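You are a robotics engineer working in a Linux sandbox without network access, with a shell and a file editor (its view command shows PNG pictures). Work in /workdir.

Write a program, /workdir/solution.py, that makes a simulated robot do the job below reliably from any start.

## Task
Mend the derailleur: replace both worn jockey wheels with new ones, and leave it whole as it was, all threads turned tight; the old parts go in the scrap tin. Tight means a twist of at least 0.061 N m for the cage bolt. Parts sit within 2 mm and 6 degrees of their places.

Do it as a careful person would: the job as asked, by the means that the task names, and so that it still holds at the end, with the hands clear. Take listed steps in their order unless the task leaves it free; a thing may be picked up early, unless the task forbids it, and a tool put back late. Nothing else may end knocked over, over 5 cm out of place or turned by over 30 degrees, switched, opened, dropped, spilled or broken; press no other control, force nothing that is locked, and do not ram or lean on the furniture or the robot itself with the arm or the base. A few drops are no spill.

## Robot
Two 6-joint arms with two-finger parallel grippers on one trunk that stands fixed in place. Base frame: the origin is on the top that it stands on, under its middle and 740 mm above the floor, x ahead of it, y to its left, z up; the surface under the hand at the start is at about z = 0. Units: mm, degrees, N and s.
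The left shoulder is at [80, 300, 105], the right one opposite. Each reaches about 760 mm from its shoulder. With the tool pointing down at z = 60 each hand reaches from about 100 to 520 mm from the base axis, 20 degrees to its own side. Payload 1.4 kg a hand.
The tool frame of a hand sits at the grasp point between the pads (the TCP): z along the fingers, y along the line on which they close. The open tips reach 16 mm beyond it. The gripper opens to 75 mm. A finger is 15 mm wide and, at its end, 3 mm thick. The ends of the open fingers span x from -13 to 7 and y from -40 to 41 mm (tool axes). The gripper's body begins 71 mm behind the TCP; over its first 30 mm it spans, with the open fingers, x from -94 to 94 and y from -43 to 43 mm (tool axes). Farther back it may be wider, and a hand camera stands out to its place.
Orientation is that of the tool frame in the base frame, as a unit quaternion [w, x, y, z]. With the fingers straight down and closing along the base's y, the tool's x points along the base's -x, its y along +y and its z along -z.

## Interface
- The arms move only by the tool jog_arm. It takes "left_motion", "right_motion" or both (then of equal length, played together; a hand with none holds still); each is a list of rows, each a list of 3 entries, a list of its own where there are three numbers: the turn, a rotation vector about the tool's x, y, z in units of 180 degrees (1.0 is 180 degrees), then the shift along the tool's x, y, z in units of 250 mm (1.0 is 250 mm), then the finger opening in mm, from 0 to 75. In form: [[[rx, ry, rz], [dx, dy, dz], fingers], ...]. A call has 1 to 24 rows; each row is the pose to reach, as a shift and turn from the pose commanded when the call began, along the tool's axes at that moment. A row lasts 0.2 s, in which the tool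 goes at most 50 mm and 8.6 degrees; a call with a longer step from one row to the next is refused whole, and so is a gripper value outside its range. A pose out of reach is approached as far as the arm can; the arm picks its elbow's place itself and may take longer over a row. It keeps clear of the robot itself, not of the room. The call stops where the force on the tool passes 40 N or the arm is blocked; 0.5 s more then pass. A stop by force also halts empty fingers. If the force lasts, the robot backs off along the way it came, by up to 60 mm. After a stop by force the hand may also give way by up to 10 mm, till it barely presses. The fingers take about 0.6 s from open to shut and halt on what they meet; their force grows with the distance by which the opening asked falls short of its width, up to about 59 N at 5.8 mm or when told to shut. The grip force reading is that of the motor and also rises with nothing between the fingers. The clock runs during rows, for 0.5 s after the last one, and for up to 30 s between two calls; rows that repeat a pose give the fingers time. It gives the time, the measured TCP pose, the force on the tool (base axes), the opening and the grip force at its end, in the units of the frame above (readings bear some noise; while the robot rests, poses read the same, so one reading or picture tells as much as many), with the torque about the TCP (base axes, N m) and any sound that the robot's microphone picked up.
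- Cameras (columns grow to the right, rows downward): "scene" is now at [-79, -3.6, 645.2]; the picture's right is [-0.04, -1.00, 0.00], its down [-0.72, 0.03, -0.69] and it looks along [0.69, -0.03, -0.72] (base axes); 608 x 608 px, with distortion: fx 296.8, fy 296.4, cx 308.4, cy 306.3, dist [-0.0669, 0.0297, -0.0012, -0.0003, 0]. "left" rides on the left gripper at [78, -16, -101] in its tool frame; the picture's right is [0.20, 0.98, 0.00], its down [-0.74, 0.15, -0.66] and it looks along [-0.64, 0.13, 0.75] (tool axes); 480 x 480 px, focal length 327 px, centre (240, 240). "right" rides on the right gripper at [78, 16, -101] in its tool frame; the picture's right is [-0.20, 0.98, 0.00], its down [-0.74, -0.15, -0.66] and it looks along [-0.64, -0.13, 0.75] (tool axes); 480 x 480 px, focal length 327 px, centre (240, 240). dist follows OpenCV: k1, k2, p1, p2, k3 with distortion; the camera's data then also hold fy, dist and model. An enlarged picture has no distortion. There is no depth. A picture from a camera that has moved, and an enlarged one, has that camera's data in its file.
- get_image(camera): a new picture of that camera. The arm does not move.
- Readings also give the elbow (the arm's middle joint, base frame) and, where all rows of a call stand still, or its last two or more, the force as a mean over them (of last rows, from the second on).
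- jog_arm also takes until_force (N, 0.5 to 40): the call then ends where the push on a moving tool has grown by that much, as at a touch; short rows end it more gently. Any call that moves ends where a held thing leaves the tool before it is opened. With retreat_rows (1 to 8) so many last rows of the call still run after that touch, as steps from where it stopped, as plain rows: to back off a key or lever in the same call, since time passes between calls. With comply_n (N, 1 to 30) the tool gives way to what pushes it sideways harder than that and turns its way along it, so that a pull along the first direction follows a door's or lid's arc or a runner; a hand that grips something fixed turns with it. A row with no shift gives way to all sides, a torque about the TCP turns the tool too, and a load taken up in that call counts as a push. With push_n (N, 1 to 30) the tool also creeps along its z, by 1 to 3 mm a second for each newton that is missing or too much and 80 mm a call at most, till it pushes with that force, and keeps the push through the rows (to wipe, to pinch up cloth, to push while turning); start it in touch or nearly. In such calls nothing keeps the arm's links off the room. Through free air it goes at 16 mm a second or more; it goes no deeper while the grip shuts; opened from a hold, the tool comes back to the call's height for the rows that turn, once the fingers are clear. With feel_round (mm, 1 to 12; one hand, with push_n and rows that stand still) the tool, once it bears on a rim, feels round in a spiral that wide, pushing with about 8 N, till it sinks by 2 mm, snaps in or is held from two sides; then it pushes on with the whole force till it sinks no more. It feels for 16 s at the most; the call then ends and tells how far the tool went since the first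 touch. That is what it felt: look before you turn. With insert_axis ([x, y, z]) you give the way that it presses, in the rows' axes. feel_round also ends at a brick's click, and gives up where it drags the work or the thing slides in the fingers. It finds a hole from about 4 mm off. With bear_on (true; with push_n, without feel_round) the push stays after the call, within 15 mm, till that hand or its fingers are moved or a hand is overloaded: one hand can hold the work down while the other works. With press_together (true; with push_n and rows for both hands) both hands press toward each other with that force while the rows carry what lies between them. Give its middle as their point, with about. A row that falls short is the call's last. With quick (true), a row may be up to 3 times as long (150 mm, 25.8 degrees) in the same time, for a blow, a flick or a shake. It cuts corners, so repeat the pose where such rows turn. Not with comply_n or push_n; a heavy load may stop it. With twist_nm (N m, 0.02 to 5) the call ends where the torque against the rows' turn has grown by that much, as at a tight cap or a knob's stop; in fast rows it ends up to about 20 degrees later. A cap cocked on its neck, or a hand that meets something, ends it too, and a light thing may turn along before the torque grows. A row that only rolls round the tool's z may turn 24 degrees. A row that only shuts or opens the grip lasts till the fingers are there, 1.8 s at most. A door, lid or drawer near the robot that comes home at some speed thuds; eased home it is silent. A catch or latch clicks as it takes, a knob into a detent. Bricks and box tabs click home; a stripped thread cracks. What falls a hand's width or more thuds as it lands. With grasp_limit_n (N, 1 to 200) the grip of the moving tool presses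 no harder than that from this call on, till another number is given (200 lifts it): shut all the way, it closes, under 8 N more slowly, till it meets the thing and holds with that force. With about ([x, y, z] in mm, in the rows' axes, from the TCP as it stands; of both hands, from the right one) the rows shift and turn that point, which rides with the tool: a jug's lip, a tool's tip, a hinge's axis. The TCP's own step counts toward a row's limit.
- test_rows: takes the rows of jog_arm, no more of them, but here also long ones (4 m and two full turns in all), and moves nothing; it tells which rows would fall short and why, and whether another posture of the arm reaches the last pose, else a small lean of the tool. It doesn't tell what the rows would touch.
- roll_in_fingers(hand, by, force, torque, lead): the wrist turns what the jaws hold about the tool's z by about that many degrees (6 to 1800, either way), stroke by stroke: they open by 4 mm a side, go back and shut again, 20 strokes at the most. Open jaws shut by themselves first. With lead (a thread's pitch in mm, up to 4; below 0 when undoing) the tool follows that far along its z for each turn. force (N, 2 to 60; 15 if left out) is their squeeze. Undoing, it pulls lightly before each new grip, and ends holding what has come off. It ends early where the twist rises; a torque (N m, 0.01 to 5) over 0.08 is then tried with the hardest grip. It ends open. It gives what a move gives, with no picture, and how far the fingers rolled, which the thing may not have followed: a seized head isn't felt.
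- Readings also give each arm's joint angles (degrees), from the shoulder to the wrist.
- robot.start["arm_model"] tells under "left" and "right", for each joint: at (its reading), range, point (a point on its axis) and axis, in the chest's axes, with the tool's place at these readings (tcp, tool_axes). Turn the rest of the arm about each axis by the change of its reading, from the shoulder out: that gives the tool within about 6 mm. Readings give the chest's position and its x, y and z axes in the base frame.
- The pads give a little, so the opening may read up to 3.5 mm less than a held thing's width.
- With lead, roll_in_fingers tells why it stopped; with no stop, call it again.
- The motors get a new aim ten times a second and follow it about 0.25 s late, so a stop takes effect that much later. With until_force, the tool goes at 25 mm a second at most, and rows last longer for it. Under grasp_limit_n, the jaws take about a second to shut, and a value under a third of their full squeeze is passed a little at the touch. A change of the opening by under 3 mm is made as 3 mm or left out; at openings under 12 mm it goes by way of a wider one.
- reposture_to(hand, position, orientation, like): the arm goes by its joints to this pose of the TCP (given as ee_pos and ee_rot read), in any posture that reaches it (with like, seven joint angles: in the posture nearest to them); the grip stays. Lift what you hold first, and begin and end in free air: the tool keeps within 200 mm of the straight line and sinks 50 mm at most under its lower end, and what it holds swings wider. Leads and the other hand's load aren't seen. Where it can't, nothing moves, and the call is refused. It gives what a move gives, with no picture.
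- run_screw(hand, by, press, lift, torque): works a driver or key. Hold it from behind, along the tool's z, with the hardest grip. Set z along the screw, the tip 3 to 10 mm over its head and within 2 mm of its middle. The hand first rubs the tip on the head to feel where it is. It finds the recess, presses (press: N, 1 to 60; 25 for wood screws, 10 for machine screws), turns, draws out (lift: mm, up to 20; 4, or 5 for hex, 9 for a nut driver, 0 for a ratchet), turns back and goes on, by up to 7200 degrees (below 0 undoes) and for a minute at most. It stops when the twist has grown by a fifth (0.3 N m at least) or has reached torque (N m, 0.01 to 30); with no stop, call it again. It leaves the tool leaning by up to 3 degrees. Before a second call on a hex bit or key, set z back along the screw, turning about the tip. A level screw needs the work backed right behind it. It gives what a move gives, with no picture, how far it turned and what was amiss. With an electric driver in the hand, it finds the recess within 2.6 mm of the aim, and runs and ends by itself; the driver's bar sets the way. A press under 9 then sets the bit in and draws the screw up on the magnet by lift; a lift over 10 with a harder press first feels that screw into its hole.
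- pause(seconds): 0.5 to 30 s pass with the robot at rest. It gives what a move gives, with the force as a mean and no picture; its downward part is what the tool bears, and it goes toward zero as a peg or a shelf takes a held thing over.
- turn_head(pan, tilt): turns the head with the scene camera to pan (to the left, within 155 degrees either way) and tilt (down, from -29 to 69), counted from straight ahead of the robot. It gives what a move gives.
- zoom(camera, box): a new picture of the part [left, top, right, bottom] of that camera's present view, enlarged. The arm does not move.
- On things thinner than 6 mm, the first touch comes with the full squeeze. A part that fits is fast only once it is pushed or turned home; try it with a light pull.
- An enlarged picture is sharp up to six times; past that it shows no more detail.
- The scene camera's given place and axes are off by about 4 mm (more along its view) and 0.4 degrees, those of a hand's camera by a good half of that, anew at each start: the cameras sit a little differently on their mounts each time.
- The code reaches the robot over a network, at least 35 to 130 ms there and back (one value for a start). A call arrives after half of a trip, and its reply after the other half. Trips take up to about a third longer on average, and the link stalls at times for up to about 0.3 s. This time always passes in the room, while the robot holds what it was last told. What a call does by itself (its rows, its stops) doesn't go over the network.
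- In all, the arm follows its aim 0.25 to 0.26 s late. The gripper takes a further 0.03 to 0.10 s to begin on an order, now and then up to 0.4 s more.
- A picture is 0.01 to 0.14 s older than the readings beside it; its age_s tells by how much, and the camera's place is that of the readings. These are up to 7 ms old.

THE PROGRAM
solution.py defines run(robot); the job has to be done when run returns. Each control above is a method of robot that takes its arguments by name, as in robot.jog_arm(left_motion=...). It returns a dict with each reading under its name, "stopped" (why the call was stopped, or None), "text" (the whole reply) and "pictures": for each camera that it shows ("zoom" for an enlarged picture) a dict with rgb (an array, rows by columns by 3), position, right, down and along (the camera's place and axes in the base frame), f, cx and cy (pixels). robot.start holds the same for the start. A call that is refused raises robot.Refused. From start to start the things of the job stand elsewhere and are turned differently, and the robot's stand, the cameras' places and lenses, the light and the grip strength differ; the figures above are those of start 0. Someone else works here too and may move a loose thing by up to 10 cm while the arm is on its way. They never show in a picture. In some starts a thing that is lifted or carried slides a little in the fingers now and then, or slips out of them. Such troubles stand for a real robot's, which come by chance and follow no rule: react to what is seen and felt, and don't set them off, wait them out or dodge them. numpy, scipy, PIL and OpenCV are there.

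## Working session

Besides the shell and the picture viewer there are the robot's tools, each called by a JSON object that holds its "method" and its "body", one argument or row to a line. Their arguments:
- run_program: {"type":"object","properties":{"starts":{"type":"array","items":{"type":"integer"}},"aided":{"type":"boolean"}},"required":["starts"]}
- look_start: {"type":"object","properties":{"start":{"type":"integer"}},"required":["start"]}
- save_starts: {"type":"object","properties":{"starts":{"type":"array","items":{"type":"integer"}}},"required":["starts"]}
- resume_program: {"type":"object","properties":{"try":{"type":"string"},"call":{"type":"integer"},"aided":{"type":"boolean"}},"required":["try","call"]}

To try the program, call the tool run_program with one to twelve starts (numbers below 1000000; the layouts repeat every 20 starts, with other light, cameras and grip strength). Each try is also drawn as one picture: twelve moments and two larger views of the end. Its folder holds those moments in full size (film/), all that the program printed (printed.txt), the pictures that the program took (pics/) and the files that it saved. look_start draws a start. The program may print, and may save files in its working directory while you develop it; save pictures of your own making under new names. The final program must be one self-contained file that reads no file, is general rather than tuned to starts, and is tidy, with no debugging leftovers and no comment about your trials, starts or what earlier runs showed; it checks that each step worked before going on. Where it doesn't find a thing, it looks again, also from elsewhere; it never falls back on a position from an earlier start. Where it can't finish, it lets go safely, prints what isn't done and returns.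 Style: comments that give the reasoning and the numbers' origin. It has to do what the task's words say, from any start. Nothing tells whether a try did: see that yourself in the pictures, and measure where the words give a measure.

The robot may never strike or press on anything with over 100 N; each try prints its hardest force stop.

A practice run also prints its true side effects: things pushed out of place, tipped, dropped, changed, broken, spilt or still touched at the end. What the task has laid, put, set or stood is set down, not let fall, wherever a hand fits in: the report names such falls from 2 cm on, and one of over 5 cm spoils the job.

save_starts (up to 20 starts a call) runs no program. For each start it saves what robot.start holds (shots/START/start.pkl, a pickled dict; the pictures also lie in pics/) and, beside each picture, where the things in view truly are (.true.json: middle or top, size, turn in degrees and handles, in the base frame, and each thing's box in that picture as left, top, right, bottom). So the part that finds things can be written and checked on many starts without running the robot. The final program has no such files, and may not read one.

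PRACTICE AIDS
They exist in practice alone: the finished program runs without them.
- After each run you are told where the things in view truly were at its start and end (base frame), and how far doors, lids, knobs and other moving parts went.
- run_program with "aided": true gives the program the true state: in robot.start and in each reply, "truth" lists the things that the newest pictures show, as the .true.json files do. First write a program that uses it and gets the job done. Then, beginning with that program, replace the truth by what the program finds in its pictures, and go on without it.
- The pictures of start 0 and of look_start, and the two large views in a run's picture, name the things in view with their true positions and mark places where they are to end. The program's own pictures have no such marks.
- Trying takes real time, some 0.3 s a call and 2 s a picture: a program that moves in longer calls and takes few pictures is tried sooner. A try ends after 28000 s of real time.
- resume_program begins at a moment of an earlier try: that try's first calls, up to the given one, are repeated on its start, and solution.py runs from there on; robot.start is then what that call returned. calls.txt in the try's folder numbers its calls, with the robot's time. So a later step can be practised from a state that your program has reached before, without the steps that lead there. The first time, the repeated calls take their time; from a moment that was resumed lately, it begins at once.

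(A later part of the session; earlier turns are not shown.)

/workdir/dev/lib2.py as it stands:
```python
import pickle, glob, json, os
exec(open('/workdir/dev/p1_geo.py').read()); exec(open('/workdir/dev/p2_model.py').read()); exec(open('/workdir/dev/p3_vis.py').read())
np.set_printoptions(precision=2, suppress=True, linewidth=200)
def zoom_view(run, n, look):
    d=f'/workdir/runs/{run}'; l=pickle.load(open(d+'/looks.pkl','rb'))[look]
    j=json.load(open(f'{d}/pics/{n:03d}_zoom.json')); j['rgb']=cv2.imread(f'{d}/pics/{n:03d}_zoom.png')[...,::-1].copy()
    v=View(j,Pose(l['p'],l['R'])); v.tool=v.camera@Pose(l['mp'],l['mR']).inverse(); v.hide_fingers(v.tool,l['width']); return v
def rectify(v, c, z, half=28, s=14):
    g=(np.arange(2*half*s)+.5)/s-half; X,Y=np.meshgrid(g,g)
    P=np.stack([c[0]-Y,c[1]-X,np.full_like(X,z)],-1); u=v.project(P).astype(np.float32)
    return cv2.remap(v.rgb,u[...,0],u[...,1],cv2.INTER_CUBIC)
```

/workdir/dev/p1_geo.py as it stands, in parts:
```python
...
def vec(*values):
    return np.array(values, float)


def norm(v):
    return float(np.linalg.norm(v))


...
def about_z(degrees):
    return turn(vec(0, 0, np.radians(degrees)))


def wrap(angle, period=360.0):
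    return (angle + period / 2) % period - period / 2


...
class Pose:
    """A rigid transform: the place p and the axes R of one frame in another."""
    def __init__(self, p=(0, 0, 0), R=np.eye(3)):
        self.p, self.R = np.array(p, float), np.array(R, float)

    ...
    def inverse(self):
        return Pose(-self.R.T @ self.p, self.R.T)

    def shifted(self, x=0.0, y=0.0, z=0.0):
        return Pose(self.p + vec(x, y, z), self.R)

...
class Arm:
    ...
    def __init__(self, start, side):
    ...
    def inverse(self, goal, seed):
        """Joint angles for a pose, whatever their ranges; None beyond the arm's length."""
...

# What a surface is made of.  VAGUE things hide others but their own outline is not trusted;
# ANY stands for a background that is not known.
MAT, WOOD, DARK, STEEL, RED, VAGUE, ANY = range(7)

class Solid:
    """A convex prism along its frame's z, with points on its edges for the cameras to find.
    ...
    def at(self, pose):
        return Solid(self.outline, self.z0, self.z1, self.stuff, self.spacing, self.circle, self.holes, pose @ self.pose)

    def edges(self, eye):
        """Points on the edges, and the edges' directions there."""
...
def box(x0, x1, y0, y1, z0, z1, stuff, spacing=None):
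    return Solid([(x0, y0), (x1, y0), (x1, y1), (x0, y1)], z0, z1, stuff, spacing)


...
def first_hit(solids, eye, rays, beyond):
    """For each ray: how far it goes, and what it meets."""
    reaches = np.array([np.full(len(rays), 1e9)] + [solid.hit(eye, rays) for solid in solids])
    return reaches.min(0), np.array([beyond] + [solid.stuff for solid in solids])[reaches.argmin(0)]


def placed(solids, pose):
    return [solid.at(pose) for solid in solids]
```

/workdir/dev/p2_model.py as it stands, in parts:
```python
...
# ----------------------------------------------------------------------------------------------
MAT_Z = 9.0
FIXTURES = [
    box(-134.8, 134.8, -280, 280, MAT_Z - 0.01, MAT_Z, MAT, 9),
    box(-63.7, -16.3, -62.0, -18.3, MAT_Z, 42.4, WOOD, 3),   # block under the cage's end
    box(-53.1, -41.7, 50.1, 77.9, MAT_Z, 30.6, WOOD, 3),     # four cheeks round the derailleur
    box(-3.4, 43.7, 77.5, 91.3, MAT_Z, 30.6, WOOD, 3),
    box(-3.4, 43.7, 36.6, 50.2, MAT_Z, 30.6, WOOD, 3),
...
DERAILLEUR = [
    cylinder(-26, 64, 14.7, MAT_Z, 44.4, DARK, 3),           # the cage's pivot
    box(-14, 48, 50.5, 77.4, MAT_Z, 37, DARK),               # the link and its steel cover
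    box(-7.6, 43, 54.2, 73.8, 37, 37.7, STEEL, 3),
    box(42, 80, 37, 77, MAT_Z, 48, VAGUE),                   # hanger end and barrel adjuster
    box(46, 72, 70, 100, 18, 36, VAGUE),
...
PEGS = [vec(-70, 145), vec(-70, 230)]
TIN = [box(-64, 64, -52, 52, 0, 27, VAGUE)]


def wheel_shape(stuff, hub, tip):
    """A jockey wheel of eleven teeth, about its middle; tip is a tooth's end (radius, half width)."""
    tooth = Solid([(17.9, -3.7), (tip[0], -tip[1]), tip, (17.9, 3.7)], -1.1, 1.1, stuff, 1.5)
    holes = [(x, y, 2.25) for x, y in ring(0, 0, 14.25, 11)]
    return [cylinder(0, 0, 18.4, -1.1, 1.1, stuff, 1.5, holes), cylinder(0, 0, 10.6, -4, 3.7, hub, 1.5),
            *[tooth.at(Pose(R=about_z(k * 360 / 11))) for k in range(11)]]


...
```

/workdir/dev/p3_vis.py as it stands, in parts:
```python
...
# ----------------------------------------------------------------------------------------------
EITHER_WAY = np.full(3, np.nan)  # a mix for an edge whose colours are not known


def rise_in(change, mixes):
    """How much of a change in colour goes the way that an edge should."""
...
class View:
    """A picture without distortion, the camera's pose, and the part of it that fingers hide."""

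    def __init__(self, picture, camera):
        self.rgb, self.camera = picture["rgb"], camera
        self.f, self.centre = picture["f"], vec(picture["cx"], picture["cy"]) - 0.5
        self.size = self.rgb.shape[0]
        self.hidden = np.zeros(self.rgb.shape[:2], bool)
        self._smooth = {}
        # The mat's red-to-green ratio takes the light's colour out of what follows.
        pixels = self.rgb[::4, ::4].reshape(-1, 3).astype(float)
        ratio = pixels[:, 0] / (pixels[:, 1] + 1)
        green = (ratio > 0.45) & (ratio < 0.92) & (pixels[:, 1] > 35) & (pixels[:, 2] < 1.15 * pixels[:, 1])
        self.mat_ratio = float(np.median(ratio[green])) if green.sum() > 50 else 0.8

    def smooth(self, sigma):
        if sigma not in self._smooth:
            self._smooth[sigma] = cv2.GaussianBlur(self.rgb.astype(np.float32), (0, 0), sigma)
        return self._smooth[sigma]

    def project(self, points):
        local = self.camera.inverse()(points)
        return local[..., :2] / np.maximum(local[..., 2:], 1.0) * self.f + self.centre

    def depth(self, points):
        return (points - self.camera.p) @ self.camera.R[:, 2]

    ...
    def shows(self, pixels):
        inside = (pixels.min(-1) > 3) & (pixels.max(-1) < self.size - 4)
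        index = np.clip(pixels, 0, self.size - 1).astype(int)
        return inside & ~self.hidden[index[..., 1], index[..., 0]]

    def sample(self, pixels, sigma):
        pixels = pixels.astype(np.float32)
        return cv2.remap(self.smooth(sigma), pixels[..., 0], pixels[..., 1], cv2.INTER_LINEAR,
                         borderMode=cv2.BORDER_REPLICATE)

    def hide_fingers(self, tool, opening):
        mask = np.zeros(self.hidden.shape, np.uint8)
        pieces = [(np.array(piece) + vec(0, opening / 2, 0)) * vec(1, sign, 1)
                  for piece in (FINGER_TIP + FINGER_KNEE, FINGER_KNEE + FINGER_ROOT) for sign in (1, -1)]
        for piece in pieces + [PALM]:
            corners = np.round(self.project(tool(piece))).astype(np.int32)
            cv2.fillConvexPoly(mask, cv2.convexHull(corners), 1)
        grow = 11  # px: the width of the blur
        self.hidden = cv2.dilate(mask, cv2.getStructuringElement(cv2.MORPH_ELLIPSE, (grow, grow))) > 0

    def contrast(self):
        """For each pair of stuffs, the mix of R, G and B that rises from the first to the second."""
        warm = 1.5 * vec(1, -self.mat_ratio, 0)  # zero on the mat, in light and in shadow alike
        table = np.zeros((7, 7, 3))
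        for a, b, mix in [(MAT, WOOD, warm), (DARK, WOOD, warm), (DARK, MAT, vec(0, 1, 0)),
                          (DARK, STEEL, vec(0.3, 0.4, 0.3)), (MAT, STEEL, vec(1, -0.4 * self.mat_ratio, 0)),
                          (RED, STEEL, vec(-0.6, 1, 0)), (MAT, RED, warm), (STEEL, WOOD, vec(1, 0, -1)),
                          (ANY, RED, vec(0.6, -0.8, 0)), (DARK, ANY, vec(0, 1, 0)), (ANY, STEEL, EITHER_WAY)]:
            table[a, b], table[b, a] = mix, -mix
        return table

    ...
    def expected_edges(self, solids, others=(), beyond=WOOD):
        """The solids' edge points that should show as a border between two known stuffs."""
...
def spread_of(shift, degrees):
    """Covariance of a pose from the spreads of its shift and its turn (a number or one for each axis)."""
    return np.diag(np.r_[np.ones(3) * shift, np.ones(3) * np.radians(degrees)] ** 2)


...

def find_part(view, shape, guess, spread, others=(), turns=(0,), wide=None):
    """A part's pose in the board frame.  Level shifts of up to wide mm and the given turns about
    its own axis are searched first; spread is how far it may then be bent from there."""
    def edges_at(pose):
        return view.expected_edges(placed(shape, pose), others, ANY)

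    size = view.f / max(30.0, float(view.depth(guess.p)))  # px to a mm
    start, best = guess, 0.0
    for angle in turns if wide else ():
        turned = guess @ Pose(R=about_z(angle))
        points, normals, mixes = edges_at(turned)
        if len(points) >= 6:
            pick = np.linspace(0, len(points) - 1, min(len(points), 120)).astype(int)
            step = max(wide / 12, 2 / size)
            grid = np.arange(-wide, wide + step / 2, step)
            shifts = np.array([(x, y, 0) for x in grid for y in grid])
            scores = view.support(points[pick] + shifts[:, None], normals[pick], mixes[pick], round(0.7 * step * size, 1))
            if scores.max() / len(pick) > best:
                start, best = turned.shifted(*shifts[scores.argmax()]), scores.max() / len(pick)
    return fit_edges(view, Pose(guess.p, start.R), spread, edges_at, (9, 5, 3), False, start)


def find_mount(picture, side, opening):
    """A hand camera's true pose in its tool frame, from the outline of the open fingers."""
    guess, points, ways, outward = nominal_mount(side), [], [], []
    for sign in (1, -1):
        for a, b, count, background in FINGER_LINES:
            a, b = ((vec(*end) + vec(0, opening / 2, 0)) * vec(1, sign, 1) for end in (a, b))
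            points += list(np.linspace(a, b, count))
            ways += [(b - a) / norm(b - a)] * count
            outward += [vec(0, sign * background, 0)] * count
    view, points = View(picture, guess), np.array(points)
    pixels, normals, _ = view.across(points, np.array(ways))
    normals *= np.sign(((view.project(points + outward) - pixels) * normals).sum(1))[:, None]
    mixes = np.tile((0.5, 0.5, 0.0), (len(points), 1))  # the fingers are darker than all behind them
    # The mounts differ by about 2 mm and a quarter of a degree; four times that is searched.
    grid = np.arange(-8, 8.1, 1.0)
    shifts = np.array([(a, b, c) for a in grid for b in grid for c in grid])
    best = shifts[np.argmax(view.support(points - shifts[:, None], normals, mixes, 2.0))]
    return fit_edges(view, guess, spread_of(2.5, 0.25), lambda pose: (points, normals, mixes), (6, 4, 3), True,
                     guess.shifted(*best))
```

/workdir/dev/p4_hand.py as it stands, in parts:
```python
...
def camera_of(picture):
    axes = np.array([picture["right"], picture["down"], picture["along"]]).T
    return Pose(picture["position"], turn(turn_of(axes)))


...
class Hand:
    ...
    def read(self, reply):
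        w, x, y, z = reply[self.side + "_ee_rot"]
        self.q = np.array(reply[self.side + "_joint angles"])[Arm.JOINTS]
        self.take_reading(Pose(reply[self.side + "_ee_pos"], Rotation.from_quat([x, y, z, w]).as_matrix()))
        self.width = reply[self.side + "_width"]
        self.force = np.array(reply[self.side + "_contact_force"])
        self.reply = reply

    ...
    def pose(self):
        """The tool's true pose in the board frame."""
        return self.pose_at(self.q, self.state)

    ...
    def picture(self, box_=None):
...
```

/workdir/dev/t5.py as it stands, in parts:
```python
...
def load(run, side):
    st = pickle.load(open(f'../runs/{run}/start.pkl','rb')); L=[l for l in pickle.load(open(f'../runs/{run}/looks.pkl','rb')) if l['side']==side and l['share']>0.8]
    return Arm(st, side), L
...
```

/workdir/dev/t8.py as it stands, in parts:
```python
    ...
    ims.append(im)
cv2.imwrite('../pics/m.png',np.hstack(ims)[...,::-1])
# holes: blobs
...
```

View /workdir/pics/m.png

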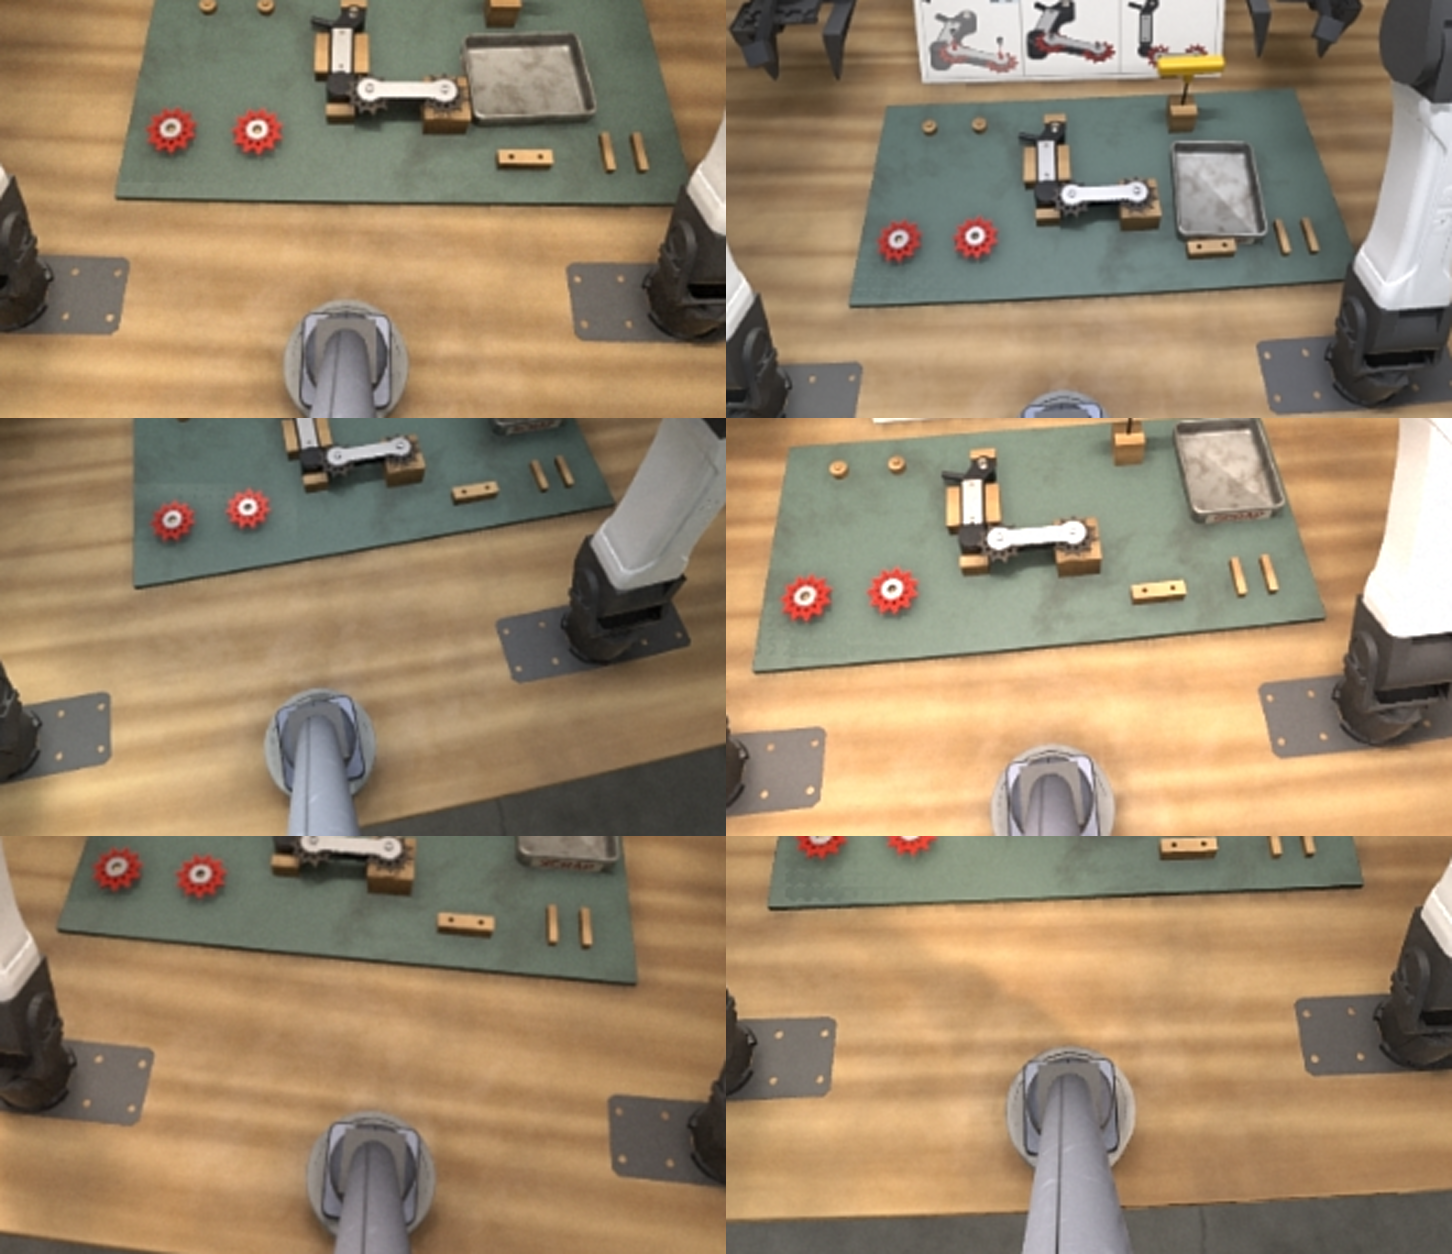

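```bash
cd /workdir/dev; cat > lib3.py <<'E'
exec(open('/workdir/dev/lib2.py').read())
exec(open('/workdir/dev/p4_hand.py').read())
def shot(s):
    st=pickle.load(open(f'/workdir/shots/{s}/start.pkl','rb')); p=dict(st['pictures']['scene']); j=json.load(open(f'/workdir/shots/{s}/pics/000_scene.json'))
    K=np.array([[p['f'],0,p['cx']-.5],[0,j.get('fy',p['f']),p['cy']-.5],[0,0,1]]); K2=K.copy(); K2[1,1]=p['f']
    p['rgb']=cv2.undistort(p['rgb'],K,np.array(j['dist']),None,K2)
    T=json.load(open(f'/workdir/shots/{s}/pics/000_scene.true.json'))['things']
    return p,T
E
cat > t10.py <<'E'
exec(open('lib3.py').read())
for s in range(20):
    p,T=shot(s); v=View(p,camera_of(p)); b=[o for o in T if 'job board' in o['name']][0]['centre']; t=[o for o in T if 'tin' in o['name'] and 'centre' in o][0]['centre']
    def st(P):
        c=v.sample(v.project(np.array(P,float))[None],0.9)[0]; r=c[:,0]/(c[:,1]+1); return '%s G%3d B/G %.2f'%(np.percentile(r/v.mat_ratio,[5,50,95]),np.median(c[:,1]),np.median(c[:,2]/(c[:,1]+1)))
    print(s,'%.2f'%v.mat_ratio,'mat',st([(b[0]+x,b[1]+y,9) for x in range(-20,60,8) for y in range(130,250,8)]),'tin',st([(t[0]+x,t[1]+y,25) for x in range(-30,31,6) for y in range(-30,31,6)]),'wood',st([(b[0]+x,b[1]+y,0) for x in range(-200,-160,8) for y in range(-100,100,8)]))
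E
python3 t10.py
```

```text
0 0.89 mat [0.97 0.99 1.  ] G 88 B/G 0.88 tin [1.18 1.19 1.21] G 92 B/G 0.91 wood [1.38 1.43 1.46] G113 B/G 0.70
1 0.85 mat [0.98 0.98 0.99] G109 B/G 0.84 tin [1.18 1.19 1.21] G130 B/G 0.86 wood [1.37 1.41 1.44] G139 B/G 0.67
2 0.88 mat [0.98 0.99 1.01] G121 B/G 0.89 tin [1.16 1.17 1.19] G140 B/G 0.92 wood [1.38 1.41 1.44] G154 B/G 0.72
3 0.91 mat [0.99 1.   1.01] G145 B/G 0.84 tin [1.17 1.18 1.2 ] G146 B/G 0.89 wood [1.37 1.41 1.45] G176 B/G 0.68
4 0.86 mat [0.98 0.99 1.  ] G140 B/G 0.92 tin [1.18 1.19 1.2 ] G158 B/G 0.95 wood [1.37 1.39 1.42] G178 B/G 0.74
5 0.91 mat [0.99 1.   1.01] G113 B/G 0.85 tin [1.16 1.18 1.2 ] G137 B/G 0.88 wood [1.37 1.4  1.42] G140 B/G 0.69
6 0.91 mat [0.98 0.99 1.  ] G112 B/G 0.86 tin [1.18 1.2  1.22] G139 B/G 0.89 wood [1.38 1.41 1.43] G143 B/G 0.70
7 0.87 mat [0.97 0.99 1.01] G 90 B/G 0.84 tin [1.19 1.2  1.23] G112 B/G 0.86 wood [1.38 1.42 1.45] G116 B/G 0.67
8 0.88 mat [0.98 0.99 1.  ] G105 B/G 0.83 tin [1.18 1.19 1.21] G125 B/G 0.85 wood [1.37 1.39 1.43] G140 B/G 0.67
9 0.83 mat [0.97 0.98 1.  ] G110 B/G 0.90 tin [1.17 1.19 1.21] G141 B/G 0.93 wood [1.37 1.4  1.43] G143 B/G 0.72
10 0.84 mat [0.96 0.97 0.98] G112 B/G 0.92 tin [1.17 1.18 1.2 ] G133 B/G 0.94 wood [1.36 1.39 1.41] G143 B/G 0.74
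11 0.91 mat [0.99 1.   1.01] G102 B/G 0.83 tin [1.19 1.21 1.24] G122 B/G 0.85 wood [1.39 1.42 1.45] G126 B/G 0.66
12 0.85 mat [0.98 0.99 1.02] G113 B/G 0.93 tin [1.2  1.23 1.25] G 61 B/G 0.86 wood [1.38 1.4  1.43] G147 B/G 0.75
13 0.90 mat [0.98 1.   1.01] G129 B/G 0.85 tin [1.17 1.19 1.2 ] G154 B/G 0.88 wood [1.36 1.38 1.41] G164 B/G 0.70
14 0.85 mat [0.98 0.99 1.  ] G125 B/G 0.96 tin [1.18 1.18 1.2 ] G174 B/G 0.99 wood [1.37 1.39 1.42] G161 B/G 0.78
15 0.85 mat [0.98 0.99 1.  ] G129 B/G 0.91 tin [1.18 1.19 1.21] G129 B/G 0.93 wood [1.37 1.39 1.42] G166 B/G 0.74
16 0.88 mat [0.97 0.99 1.  ] G103 B/G 0.88 tin [1.18 1.2  1.21] G130 B/G 0.90 wood [1.37 1.41 1.44] G133 B/G 0.70
17 0.89 mat [0.98 0.99 1.  ] G104 B/G 0.86 tin [1.19 1.2  1.22] G126 B/G 0.88 wood [1.37 1.41 1.44] G132 B/G 0.69
18 0.91 mat [1.   1.   1.02] G161 B/G 0.87 tin [1.18 1.19 1.21] G187 B/G 0.90 wood [1.22 1.33 1.42] G207 B/G 0.71
19 0.91 mat [0.99 1.   1.01] G118 B/G 0.87 tin [1.19 1.2  1.22] G135 B/G 0.88 wood [1.38 1.4  1.43] G156 B/G 0.70
```

```bash
cd /workdir/dev; python3 - <<'E'
import re
s=open('p1_geo.py').read()
s=s.replace('''# What a surface is made of.  VAGUE things hide others but their own outline is not trusted;
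# ANY stands for a background that is not known.
MAT, WOOD, DARK, STEEL, RED, VAGUE, ANY = range(7)''','''# What a surface is made of.  VAGUE things hide others but their own outline is not trusted;
# ANY stands for a background that is not known.
MAT, WOOD, DARK, STEEL, GREY, RED, VAGUE, ANY = range(8)''')
open('p1_geo.py','w').write(s)

s=open('p3_vis.py').read()
old=s[s.index('    def __init__(self, picture, camera):'):s.index('    def smooth(self, sigma):')]
new='''    def __init__(self, picture, camera, mat_ratio=None):
        self.rgb, self.camera = picture["rgb"], camera
        self.f, self.centre = picture["f"], vec(picture["cx"], picture["cy"]) - 0.5
        self.size = np.array(self.rgb.shape[1::-1])
        self.hidden = np.zeros(self.rgb.shape[:2], bool)
        self._smooth = {}
        # The mat's red-to-green ratio takes the light's colour out of what follows.  Nothing else
        # of any size is as green, so it is the lowest ratio that a fiftieth of a wide view has.
        pixels = cv2.resize(self.rgb, (120, 120), interpolation=cv2.INTER_AREA).reshape(-1, 3).astype(float)
        ratios = (pixels[:, 0] / (pixels[:, 1] + 1))[pixels[:, 1] >= min(45, pixels[:, 1].mean())]
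        self.mat_ratio = mat_ratio or float(np.median(ratios[ratios < np.percentile(ratios, 2) + 0.07]))

'''
s=s.replace(old,new)
s=s.replace('''        inside = (pixels.min(-1) > 3) & (pixels.max(-1) < self.size - 4)''','''        inside = ((pixels > 3) & (pixels < self.size - 4)).all(-1)''')
s=s.replace('''        table = np.zeros((7, 7, 3))''','''        table = np.zeros((ANY + 1, ANY + 1, 3))''')
s=s.replace('''(RED, STEEL, vec(-0.6, 1, 0)), (MAT, RED, warm), (STEEL, WOOD, vec(1, 0, -1)),''','''(RED, STEEL, vec(-0.6, 1, 0)), (MAT, RED, warm), (STEEL, WOOD, vec(1, 0, -1)),
                          (MAT, GREY, 2 * warm), (GREY, WOOD, 3 * vec(1, -GREY_TINT * self.mat_ratio, 0)),''')
s=s.replace('''EITHER_WAY = np.full(3, np.nan)  # a mix for an edge whose colours are not known
''','''EITHER_WAY = np.full(3, np.nan)  # a mix for an edge whose colours are not known
# A surface's tint is its red-to-green ratio over that of the mat; it is the same in any light.
GREY_TINT, WOOD_TINT = 1.19, 1.41
''')
s=s.replace('''    def hide_fingers(self, tool, opening):''','''    def colours(self, points, others=()):
        """Tint and green level at a grid of points; NaN where unseen or where one of others shows."""
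        pixels = self.project(points)
        colours = self.sample(pixels, 0.9)
        seen = self.shows(pixels) & (self.depth(points) > 30)
        seen[seen] = first_hit(others, self.camera.p, points[seen] - self.camera.p, ANY)[1] == ANY
        return np.where(seen, [colours[..., 0] / (colours[..., 1] + 1) / self.mat_ratio, colours[..., 1]], np.nan)

    def hide_fingers(self, tool, opening):''')
s=s.replace('''def find_part(view, shape, guess, spread, others=(), turns=(0,), wide=None):''','''def find_part(view, shape, guess, spread, others=(), turns=(0,), wide=None, beyond=ANY):''')
s=s.replace('''view.expected_edges(placed(shape, pose), others, ANY)''','''view.expected_edges(placed(shape, pose), others, beyond)''')
s=s.replace('''def find_mount(picture''','''def level_grid(xs, ys, z, step):
    """Points on a level; rows go along x and columns along y."""
    x, y = np.meshgrid(np.arange(*xs, step), np.arange(*ys, step), indexing="ij")
    return np.dstack([x, y, np.full(x.shape, float(z))])


def find_rectangle(grid, evidence, half, band):
    """The place and heading of the rectangle that best holds the evidence for it (1) and keeps that
    against it (-1) in a band round it."""
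    step = grid[1, 0, 0] - grid[0, 0, 0]
    reach = int(norm(np.add(half, band)) / step) + 1
    around = level_grid((-reach, reach + 1), (-reach, reach + 1), 0, 1) * step
    evidence, best = np.pad(evidence.astype(np.float32), reach), (-np.inf, None)
    for yaw in range(-90, 90, 3):
        outside = (np.abs(around @ about_z(yaw))[..., :2] - half).max(2)
        stencil = np.select([outside < 0, outside < band], [1, -1]).astype(np.float32)
        _, score, _, (column, row) = cv2.minMaxLoc(cv2.matchTemplate(evidence, stencil, cv2.TM_CCORR))
        if score > best[0]:
            best = score, Pose((*grid[row, column, :2], 0), about_z(yaw))
    return best[1]


def find_board(view):
    """Fit of the board's pose in the frame that the view's camera is given in."""
    grid = level_grid((0, 750), (-600, 600), MAT_Z, 5)  # all that the arms reach
    tint = view.colours(grid)[0]
    rough = find_rectangle(grid, 1.0 * (np.abs(tint - 1) < 0.08) - (tint > WOOD_TINT - 0.1), MAT_HALF, 25)
    fits = [find_part(view, FIXTURES + DERAILLEUR, rough @ Pose(R=about_z(yaw)), spread_of((15, 15, 5), (0.5, 0.5, 3)),
                      DRIVER, beyond=WOOD) for yaw in (0, 180)]
    return max(fits, key=lambda fit: fit.agreeing)


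def find_tin(view, others):
    """Fit of the scrap tin's pose: the one large grey rectangle on or beside the board."""
    grid = level_grid((-190, 170), (-340, 340), MAT_Z + TIN_HEIGHT / 2, 4)
    off = np.abs(view.colours(grid, others)[0] - GREY_TINT)
    rough = find_rectangle(grid, 1.0 * (off < 0.07) - (off > 0.13), TIN_HALF, 16).shifted(z=MAT_Z)
    return find_part(view, TIN, rough, spread_of((8, 8, 0.3), (0.1, 0.1, 6)), [FIXTURES[0], *others], beyond=WOOD)


def find_mount(picture''')
open('p3_vis.py','w').write(s)

s=open('p2_model.py').read()
s=s.replace('MAT_Z = 9.0\n','MAT_Z, MAT_HALF = 9.0, (135, 280)\n')
s=s.replace('''TIN = [box(-64, 64, -52, 52, 0, 27, VAGUE)]''','''TIN_HALF, TIN_HEIGHT, TIN_FLOOR = (62.5, 50), 26.0, 4.0
TIN = [Solid([(62.5, -44), (62.5, 44), (56.5, 50), (-56.5, 50), (-62.5, 44), (-62.5, -44), (-56.5, -50), (56.5, -50)],
             1, TIN_HEIGHT, GREY, 4)]''')
open('p2_model.py','w').write(s)
E
cat > t11.py <<'E'
exec(open('lib3.py').read())
import time
for s in range(20):
    p,T=shot(s); v=View(p,camera_of(p)); b=[o for o in T if 'job board' in o['name']][0]['centre']; t=[o for o in T if 'tin' in o['name'] and 'centre' in o][0]
    t0=time.time(); f=find_board(v); t1=time.time()
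    v.camera=f.pose.inverse()@v.camera
    g=find_tin(v,FIXTURES[1:]+DERAILLEUR+DRIVER)
    print(s,'%.2f'%v.mat_ratio,f.agreeing,'%.2f'%f.share,f.pose.p-vec(*b[:2],0),'%.1f'%f.pose.yaw,'| tin',g.agreeing,'%.2f'%g.share,g.pose.p[:2]-(np.array(t['centre'])-b)[:2],'%.1f'%wrap(g.pose.yaw-t['yaw']-90,180),'%.1fs %.1fs'%(t1-t0,time.time()-t1))
E
python3 t11.py
```

```text
0 0.89 609 0.77 [-11.76  -6.69  -3.95] 0.1 | tin 82 0.65 [ 5.83 -0.54] -0.0 0.6s 0.2s
1 0.85 696 0.86 [-7.57  0.15 -5.88] -0.3 | tin 104 0.81 [ 5.64 -4.16] 0.2 0.6s 0.2s
2 0.89 681 0.82 [-0.55 -1.76 -4.82] -0.0 | tin 94 0.73 [ 6.27 -2.65] 0.4 0.6s 0.2s
3 0.91 684 0.83 [-4.58 -3.09 -1.27] 0.0 | tin 85 0.67 [ 5.39 -1.7 ] 1.0 0.6s 0.2s
4 0.86 684 0.82 [-1.59 -1.96 -1.06] 0.1 | tin 106 0.83 [ 6.03 -2.76] 0.4 0.6s 0.2s
5 0.91 674 0.81 [-11.88  -1.29   4.74] -0.1 | tin 87 0.69 [ 6.6 -2.1] 0.6 0.5s 0.2s
6 0.91 656 0.82 [-6.17  2.79  1.29] 0.4 | tin 101 0.81 [ 5.37 -4.19] 0.4 0.5s 0.2s
7 0.87 660 0.82 [-6.71 -0.85 -4.46] -0.0 | tin 101 0.81 [ 5.41 -4.55] 0.5 0.6s 0.2s
8 0.89 670 0.81 [ 2.1  -3.29 -5.27] 0.1 | tin 99 0.77 [ 6.11 -2.9 ] 0.6 0.7s 0.2s
9 0.83 674 0.83 [-3.92  0.83 -6.56] 0.3 | tin 103 0.80 [ 5.9  -4.58] 0.7 0.6s 0.2s
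10 0.83 669 0.80 [-1.89  5.42 -6.63] 0.2 | tin 94 0.73 [ 5.12 -2.8 ] -0.4 0.6s 0.2s
11 0.93 663 0.81 [-6.1   6.2  -5.71] -0.1 | tin 95 0.75 [ 6.24 -2.82] 0.6 0.6s 0.2s
12 0.85 615 0.78 [-1.48 -5.12  7.86] 0.0 | tin 75 0.60 [4.94 1.55] 0.1 0.6s 0.2s
13 0.91 572 0.73 [2.95 5.03 2.58] 0.2 | tin 48 0.40 [10.71 -0.74] -0.6 0.7s 0.2s
14 0.85 617 0.77 [ 7.54 -1.05 -6.99] -0.1 | tin 76 0.65 [ 4.93 -0.98] 0.1 0.5s 0.2s
15 0.86 571 0.73 [ 4.97 -1.2  -3.78] -0.2 | tin 83 0.66 [ 5.59 -0.23] 0.2 0.9s 0.2s
16 0.89 685 0.85 [-8.06 -4.72 -6.16] -0.1 | tin 104 0.81 [ 5.24 -4.7 ] 0.6 1.0s 0.2s
17 0.90 688 0.84 [-4.86  1.24 -0.78] -0.1 | tin 102 0.80 [ 5.23 -3.94] 0.8 0.5s 0.2s
18 1.00 703 0.85 [ 9.04 -3.35  0.28] -0.5 | tin 74 0.56 [ -8.23 -16.43] -88.7 0.6s 0.2s
19 0.93 685 0.82 [ 2.45 -4.08 -4.86] -0.0 | tin 92 0.71 [ 5.9  -2.53] 0.3 0.5s 0.2s
```

```bash
cd /workdir/dev; sed -i 's/\[pixels\[:, 1\] >= min(45, pixels\[:, 1\].mean())\]/[(pixels[:, 1] > 30) \& (pixels.max(1) < 240)]/' p3_vis.py; grep -n "ratios =" p3_vis.py
cat > t12.py <<'E'
exec(open('lib3.py').read())
ims=[]
for s in (0,13,14,18):
    p,T=shot(s); v=View(p,camera_of(p)); b=[o for o in T if 'job board' in o['name']][0]['centre']; t=[o for o in T if 'tin' in o['name'] and 'centre' in o][0]
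    f=find_board(v); v.camera=f.pose.inverse()@v.camera
    P=Pose((*(np.array(t['centre'])-b)[:2],9),about_z(t['yaw']+90)); c=v.project(P.p).astype(int); k=7
    im=cv2.resize(v.rgb[c[1]-45:c[1]+35,c[0]-40:c[0]+40],None,fx=k,fy=k,interpolation=cv2.INTER_CUBIC)
    for u in v.project(TIN[0].at(P).edges(v.camera.p)[0]): cv2.circle(im,tuple(((u-c+(40,45)+.5)*k).astype(int).tolist()),1,(255,0,255),-1)
    ims.append(im[...,::-1]); print(v.mat_ratio)
cv2.imwrite('../pics/m.png',np.vstack([np.hstack(ims[:2]),np.hstack(ims[2:])]))
E
python3 t12.py
```

```text
29:        ratios = (pixels[:, 0] / (pixels[:, 1] + 1))[(pixels[:, 1] > 30) & (pixels.max(1) < 240)]
0.8877551020408163
0.9117647058823529
0.8524590163934426
0.9303061524874889
```

View /workdir/pics/m.png

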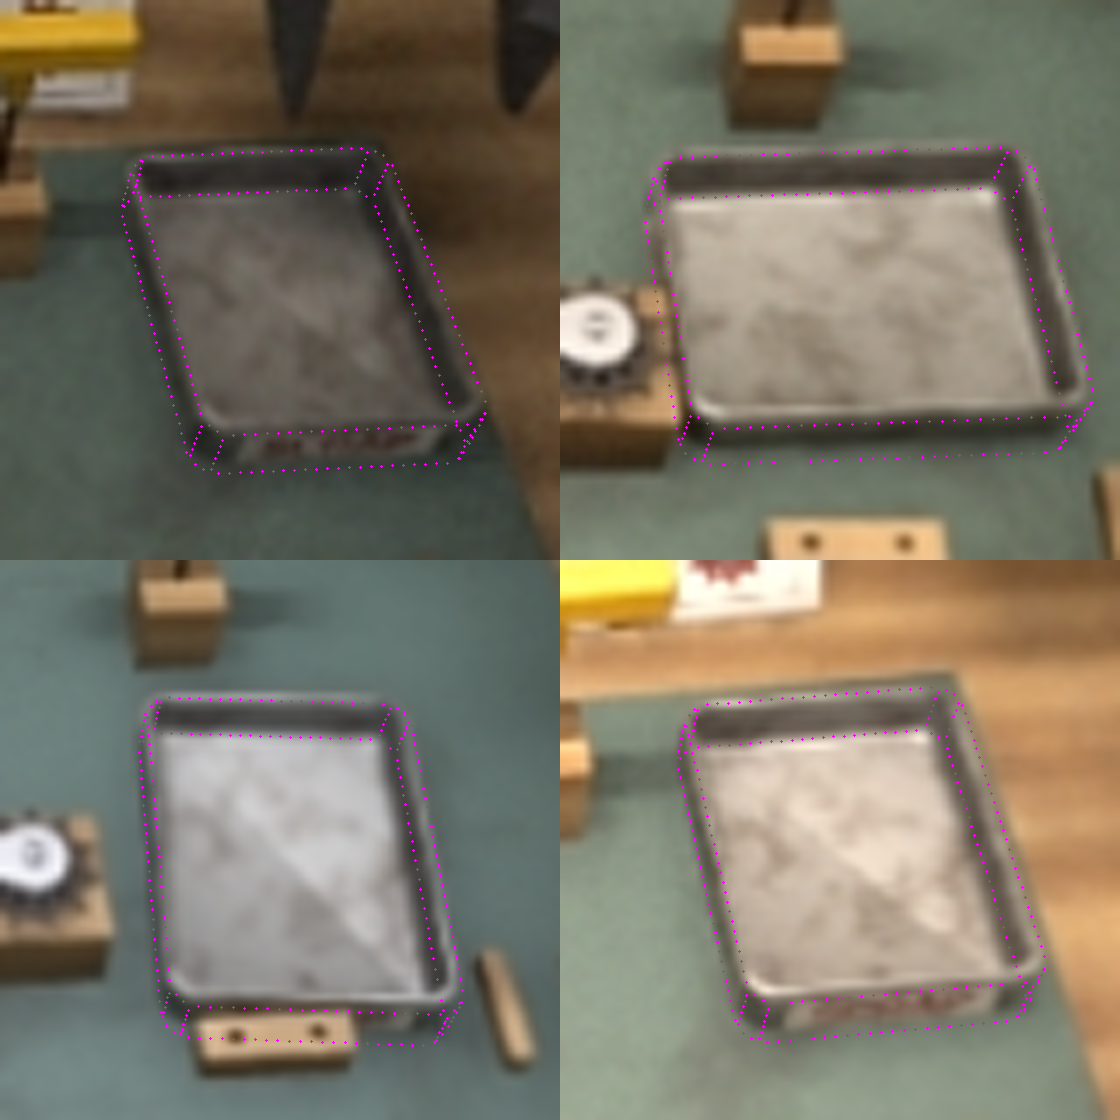

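```bash
cd /workdir/dev; python3 - <<'E'
s=open('p2_model.py').read()
a=s.index('TIN = [Solid'); b=s.index('def wheel_shape')
s=s[:a]+'''# The tin's walls mirror the mat, so only its rim is sought.
TIN = [Solid([(62.5, -44), (62.5, 44), (56.5, 50), (-56.5, 50), (-62.5, 44), (-62.5, -44), (-56.5, -50), (56.5, -50)],
             TIN_HEIGHT + 1, TIN_HEIGHT + 1, GREY, 3)]


'''+s[b:]
open('p2_model.py','w').write(s)
s=open('p3_vis.py').read()
s=s.replace("MAT_Z + TIN_HEIGHT / 2, 4)","MAT_Z + TIN_HEIGHT, 4)")
open('p3_vis.py','w').write(s)
E
python3 t11.py
```

```text
0 0.89 609 0.77 [-11.76  -6.69  -3.95] 0.1 | tin 87 0.85 [5.98 2.84] 0.6 0.7s 0.1s
1 0.85 696 0.86 [-7.57  0.15 -5.88] -0.3 | tin 90 0.88 [5.03 1.66] 0.5 0.5s 0.1s
2 0.89 681 0.82 [-0.55 -1.76 -4.82] -0.0 | tin 91 0.89 [5.61 2.06] 0.8 0.5s 0.1s
3 0.91 684 0.83 [-4.58 -3.09 -1.27] 0.0 | tin 98 0.93 [3.84 2.65] 0.9 0.5s 0.1s
4 0.86 683 0.82 [-1.59 -1.97 -1.06] 0.1 | tin 95 0.93 [4.06 2.69] 0.9 0.5s 0.1s
5 0.91 674 0.81 [-11.88  -1.29   4.74] -0.1 | tin 89 0.88 [5.79 2.09] 0.2 0.5s 0.1s
6 0.91 656 0.82 [-6.17  2.79  1.29] 0.4 | tin 93 0.67 [4.37 2.11] 0.4 0.5s 0.1s
7 0.87 660 0.82 [-6.73 -0.84 -4.43] -0.0 | tin 106 0.77 [4.48 1.05] 0.3 0.6s 0.2s
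8 0.89 670 0.81 [ 2.1  -3.29 -5.27] 0.1 | tin 95 0.93 [4.31 2.89] 1.5 0.9s 0.2s
9 0.83 672 0.83 [-3.93  0.85 -6.56] 0.3 | tin 96 0.78 [4.48 1.55] 1.1 0.7s 0.2s
10 0.83 669 0.80 [-1.89  5.42 -6.63] 0.2 | tin 96 0.95 [3.58 2.04] 0.7 0.6s 0.2s
11 0.93 662 0.81 [-6.13  6.2  -5.67] -0.1 | tin 96 0.88 [4.42 2.08] 1.0 0.6s 0.2s
12 0.85 615 0.78 [-1.48 -5.12  7.86] 0.0 | tin 90 0.74 [4.8  3.81] 1.2 0.6s 0.2s
13 0.91 572 0.73 [2.95 5.03 2.58] 0.2 | tin 107 0.88 [2.07 0.12] 0.4 0.6s 0.2s
14 0.85 617 0.77 [ 7.54 -1.05 -6.99] -0.1 | tin 123 0.91 [ 3.76 -0.07] -0.3 0.6s 0.2s
15 0.86 571 0.73 [ 4.97 -1.2  -3.78] -0.2 | tin 93 0.92 [4.55 2.65] 0.3 0.6s 0.2s
16 0.89 687 0.85 [-8.05 -4.74 -6.18] -0.1 | tin 63 0.61 [-12.05   1.09] 1.0 0.6s 0.1s
17 0.90 688 0.84 [-4.86  1.24 -0.78] -0.1 | tin 95 0.82 [4.3  1.87] 1.3 0.6s 0.1s
18 0.93 686 0.83 [ 8.38 -3.46  0.6 ] -0.5 | tin 88 0.87 [6.01 2.17] 0.3 0.6s 0.1s
19 0.93 687 0.83 [ 2.46 -4.09 -4.9 ] -0.0 | tin 92 0.90 [5.33 2.23] 0.6 0.6s 0.1s
```

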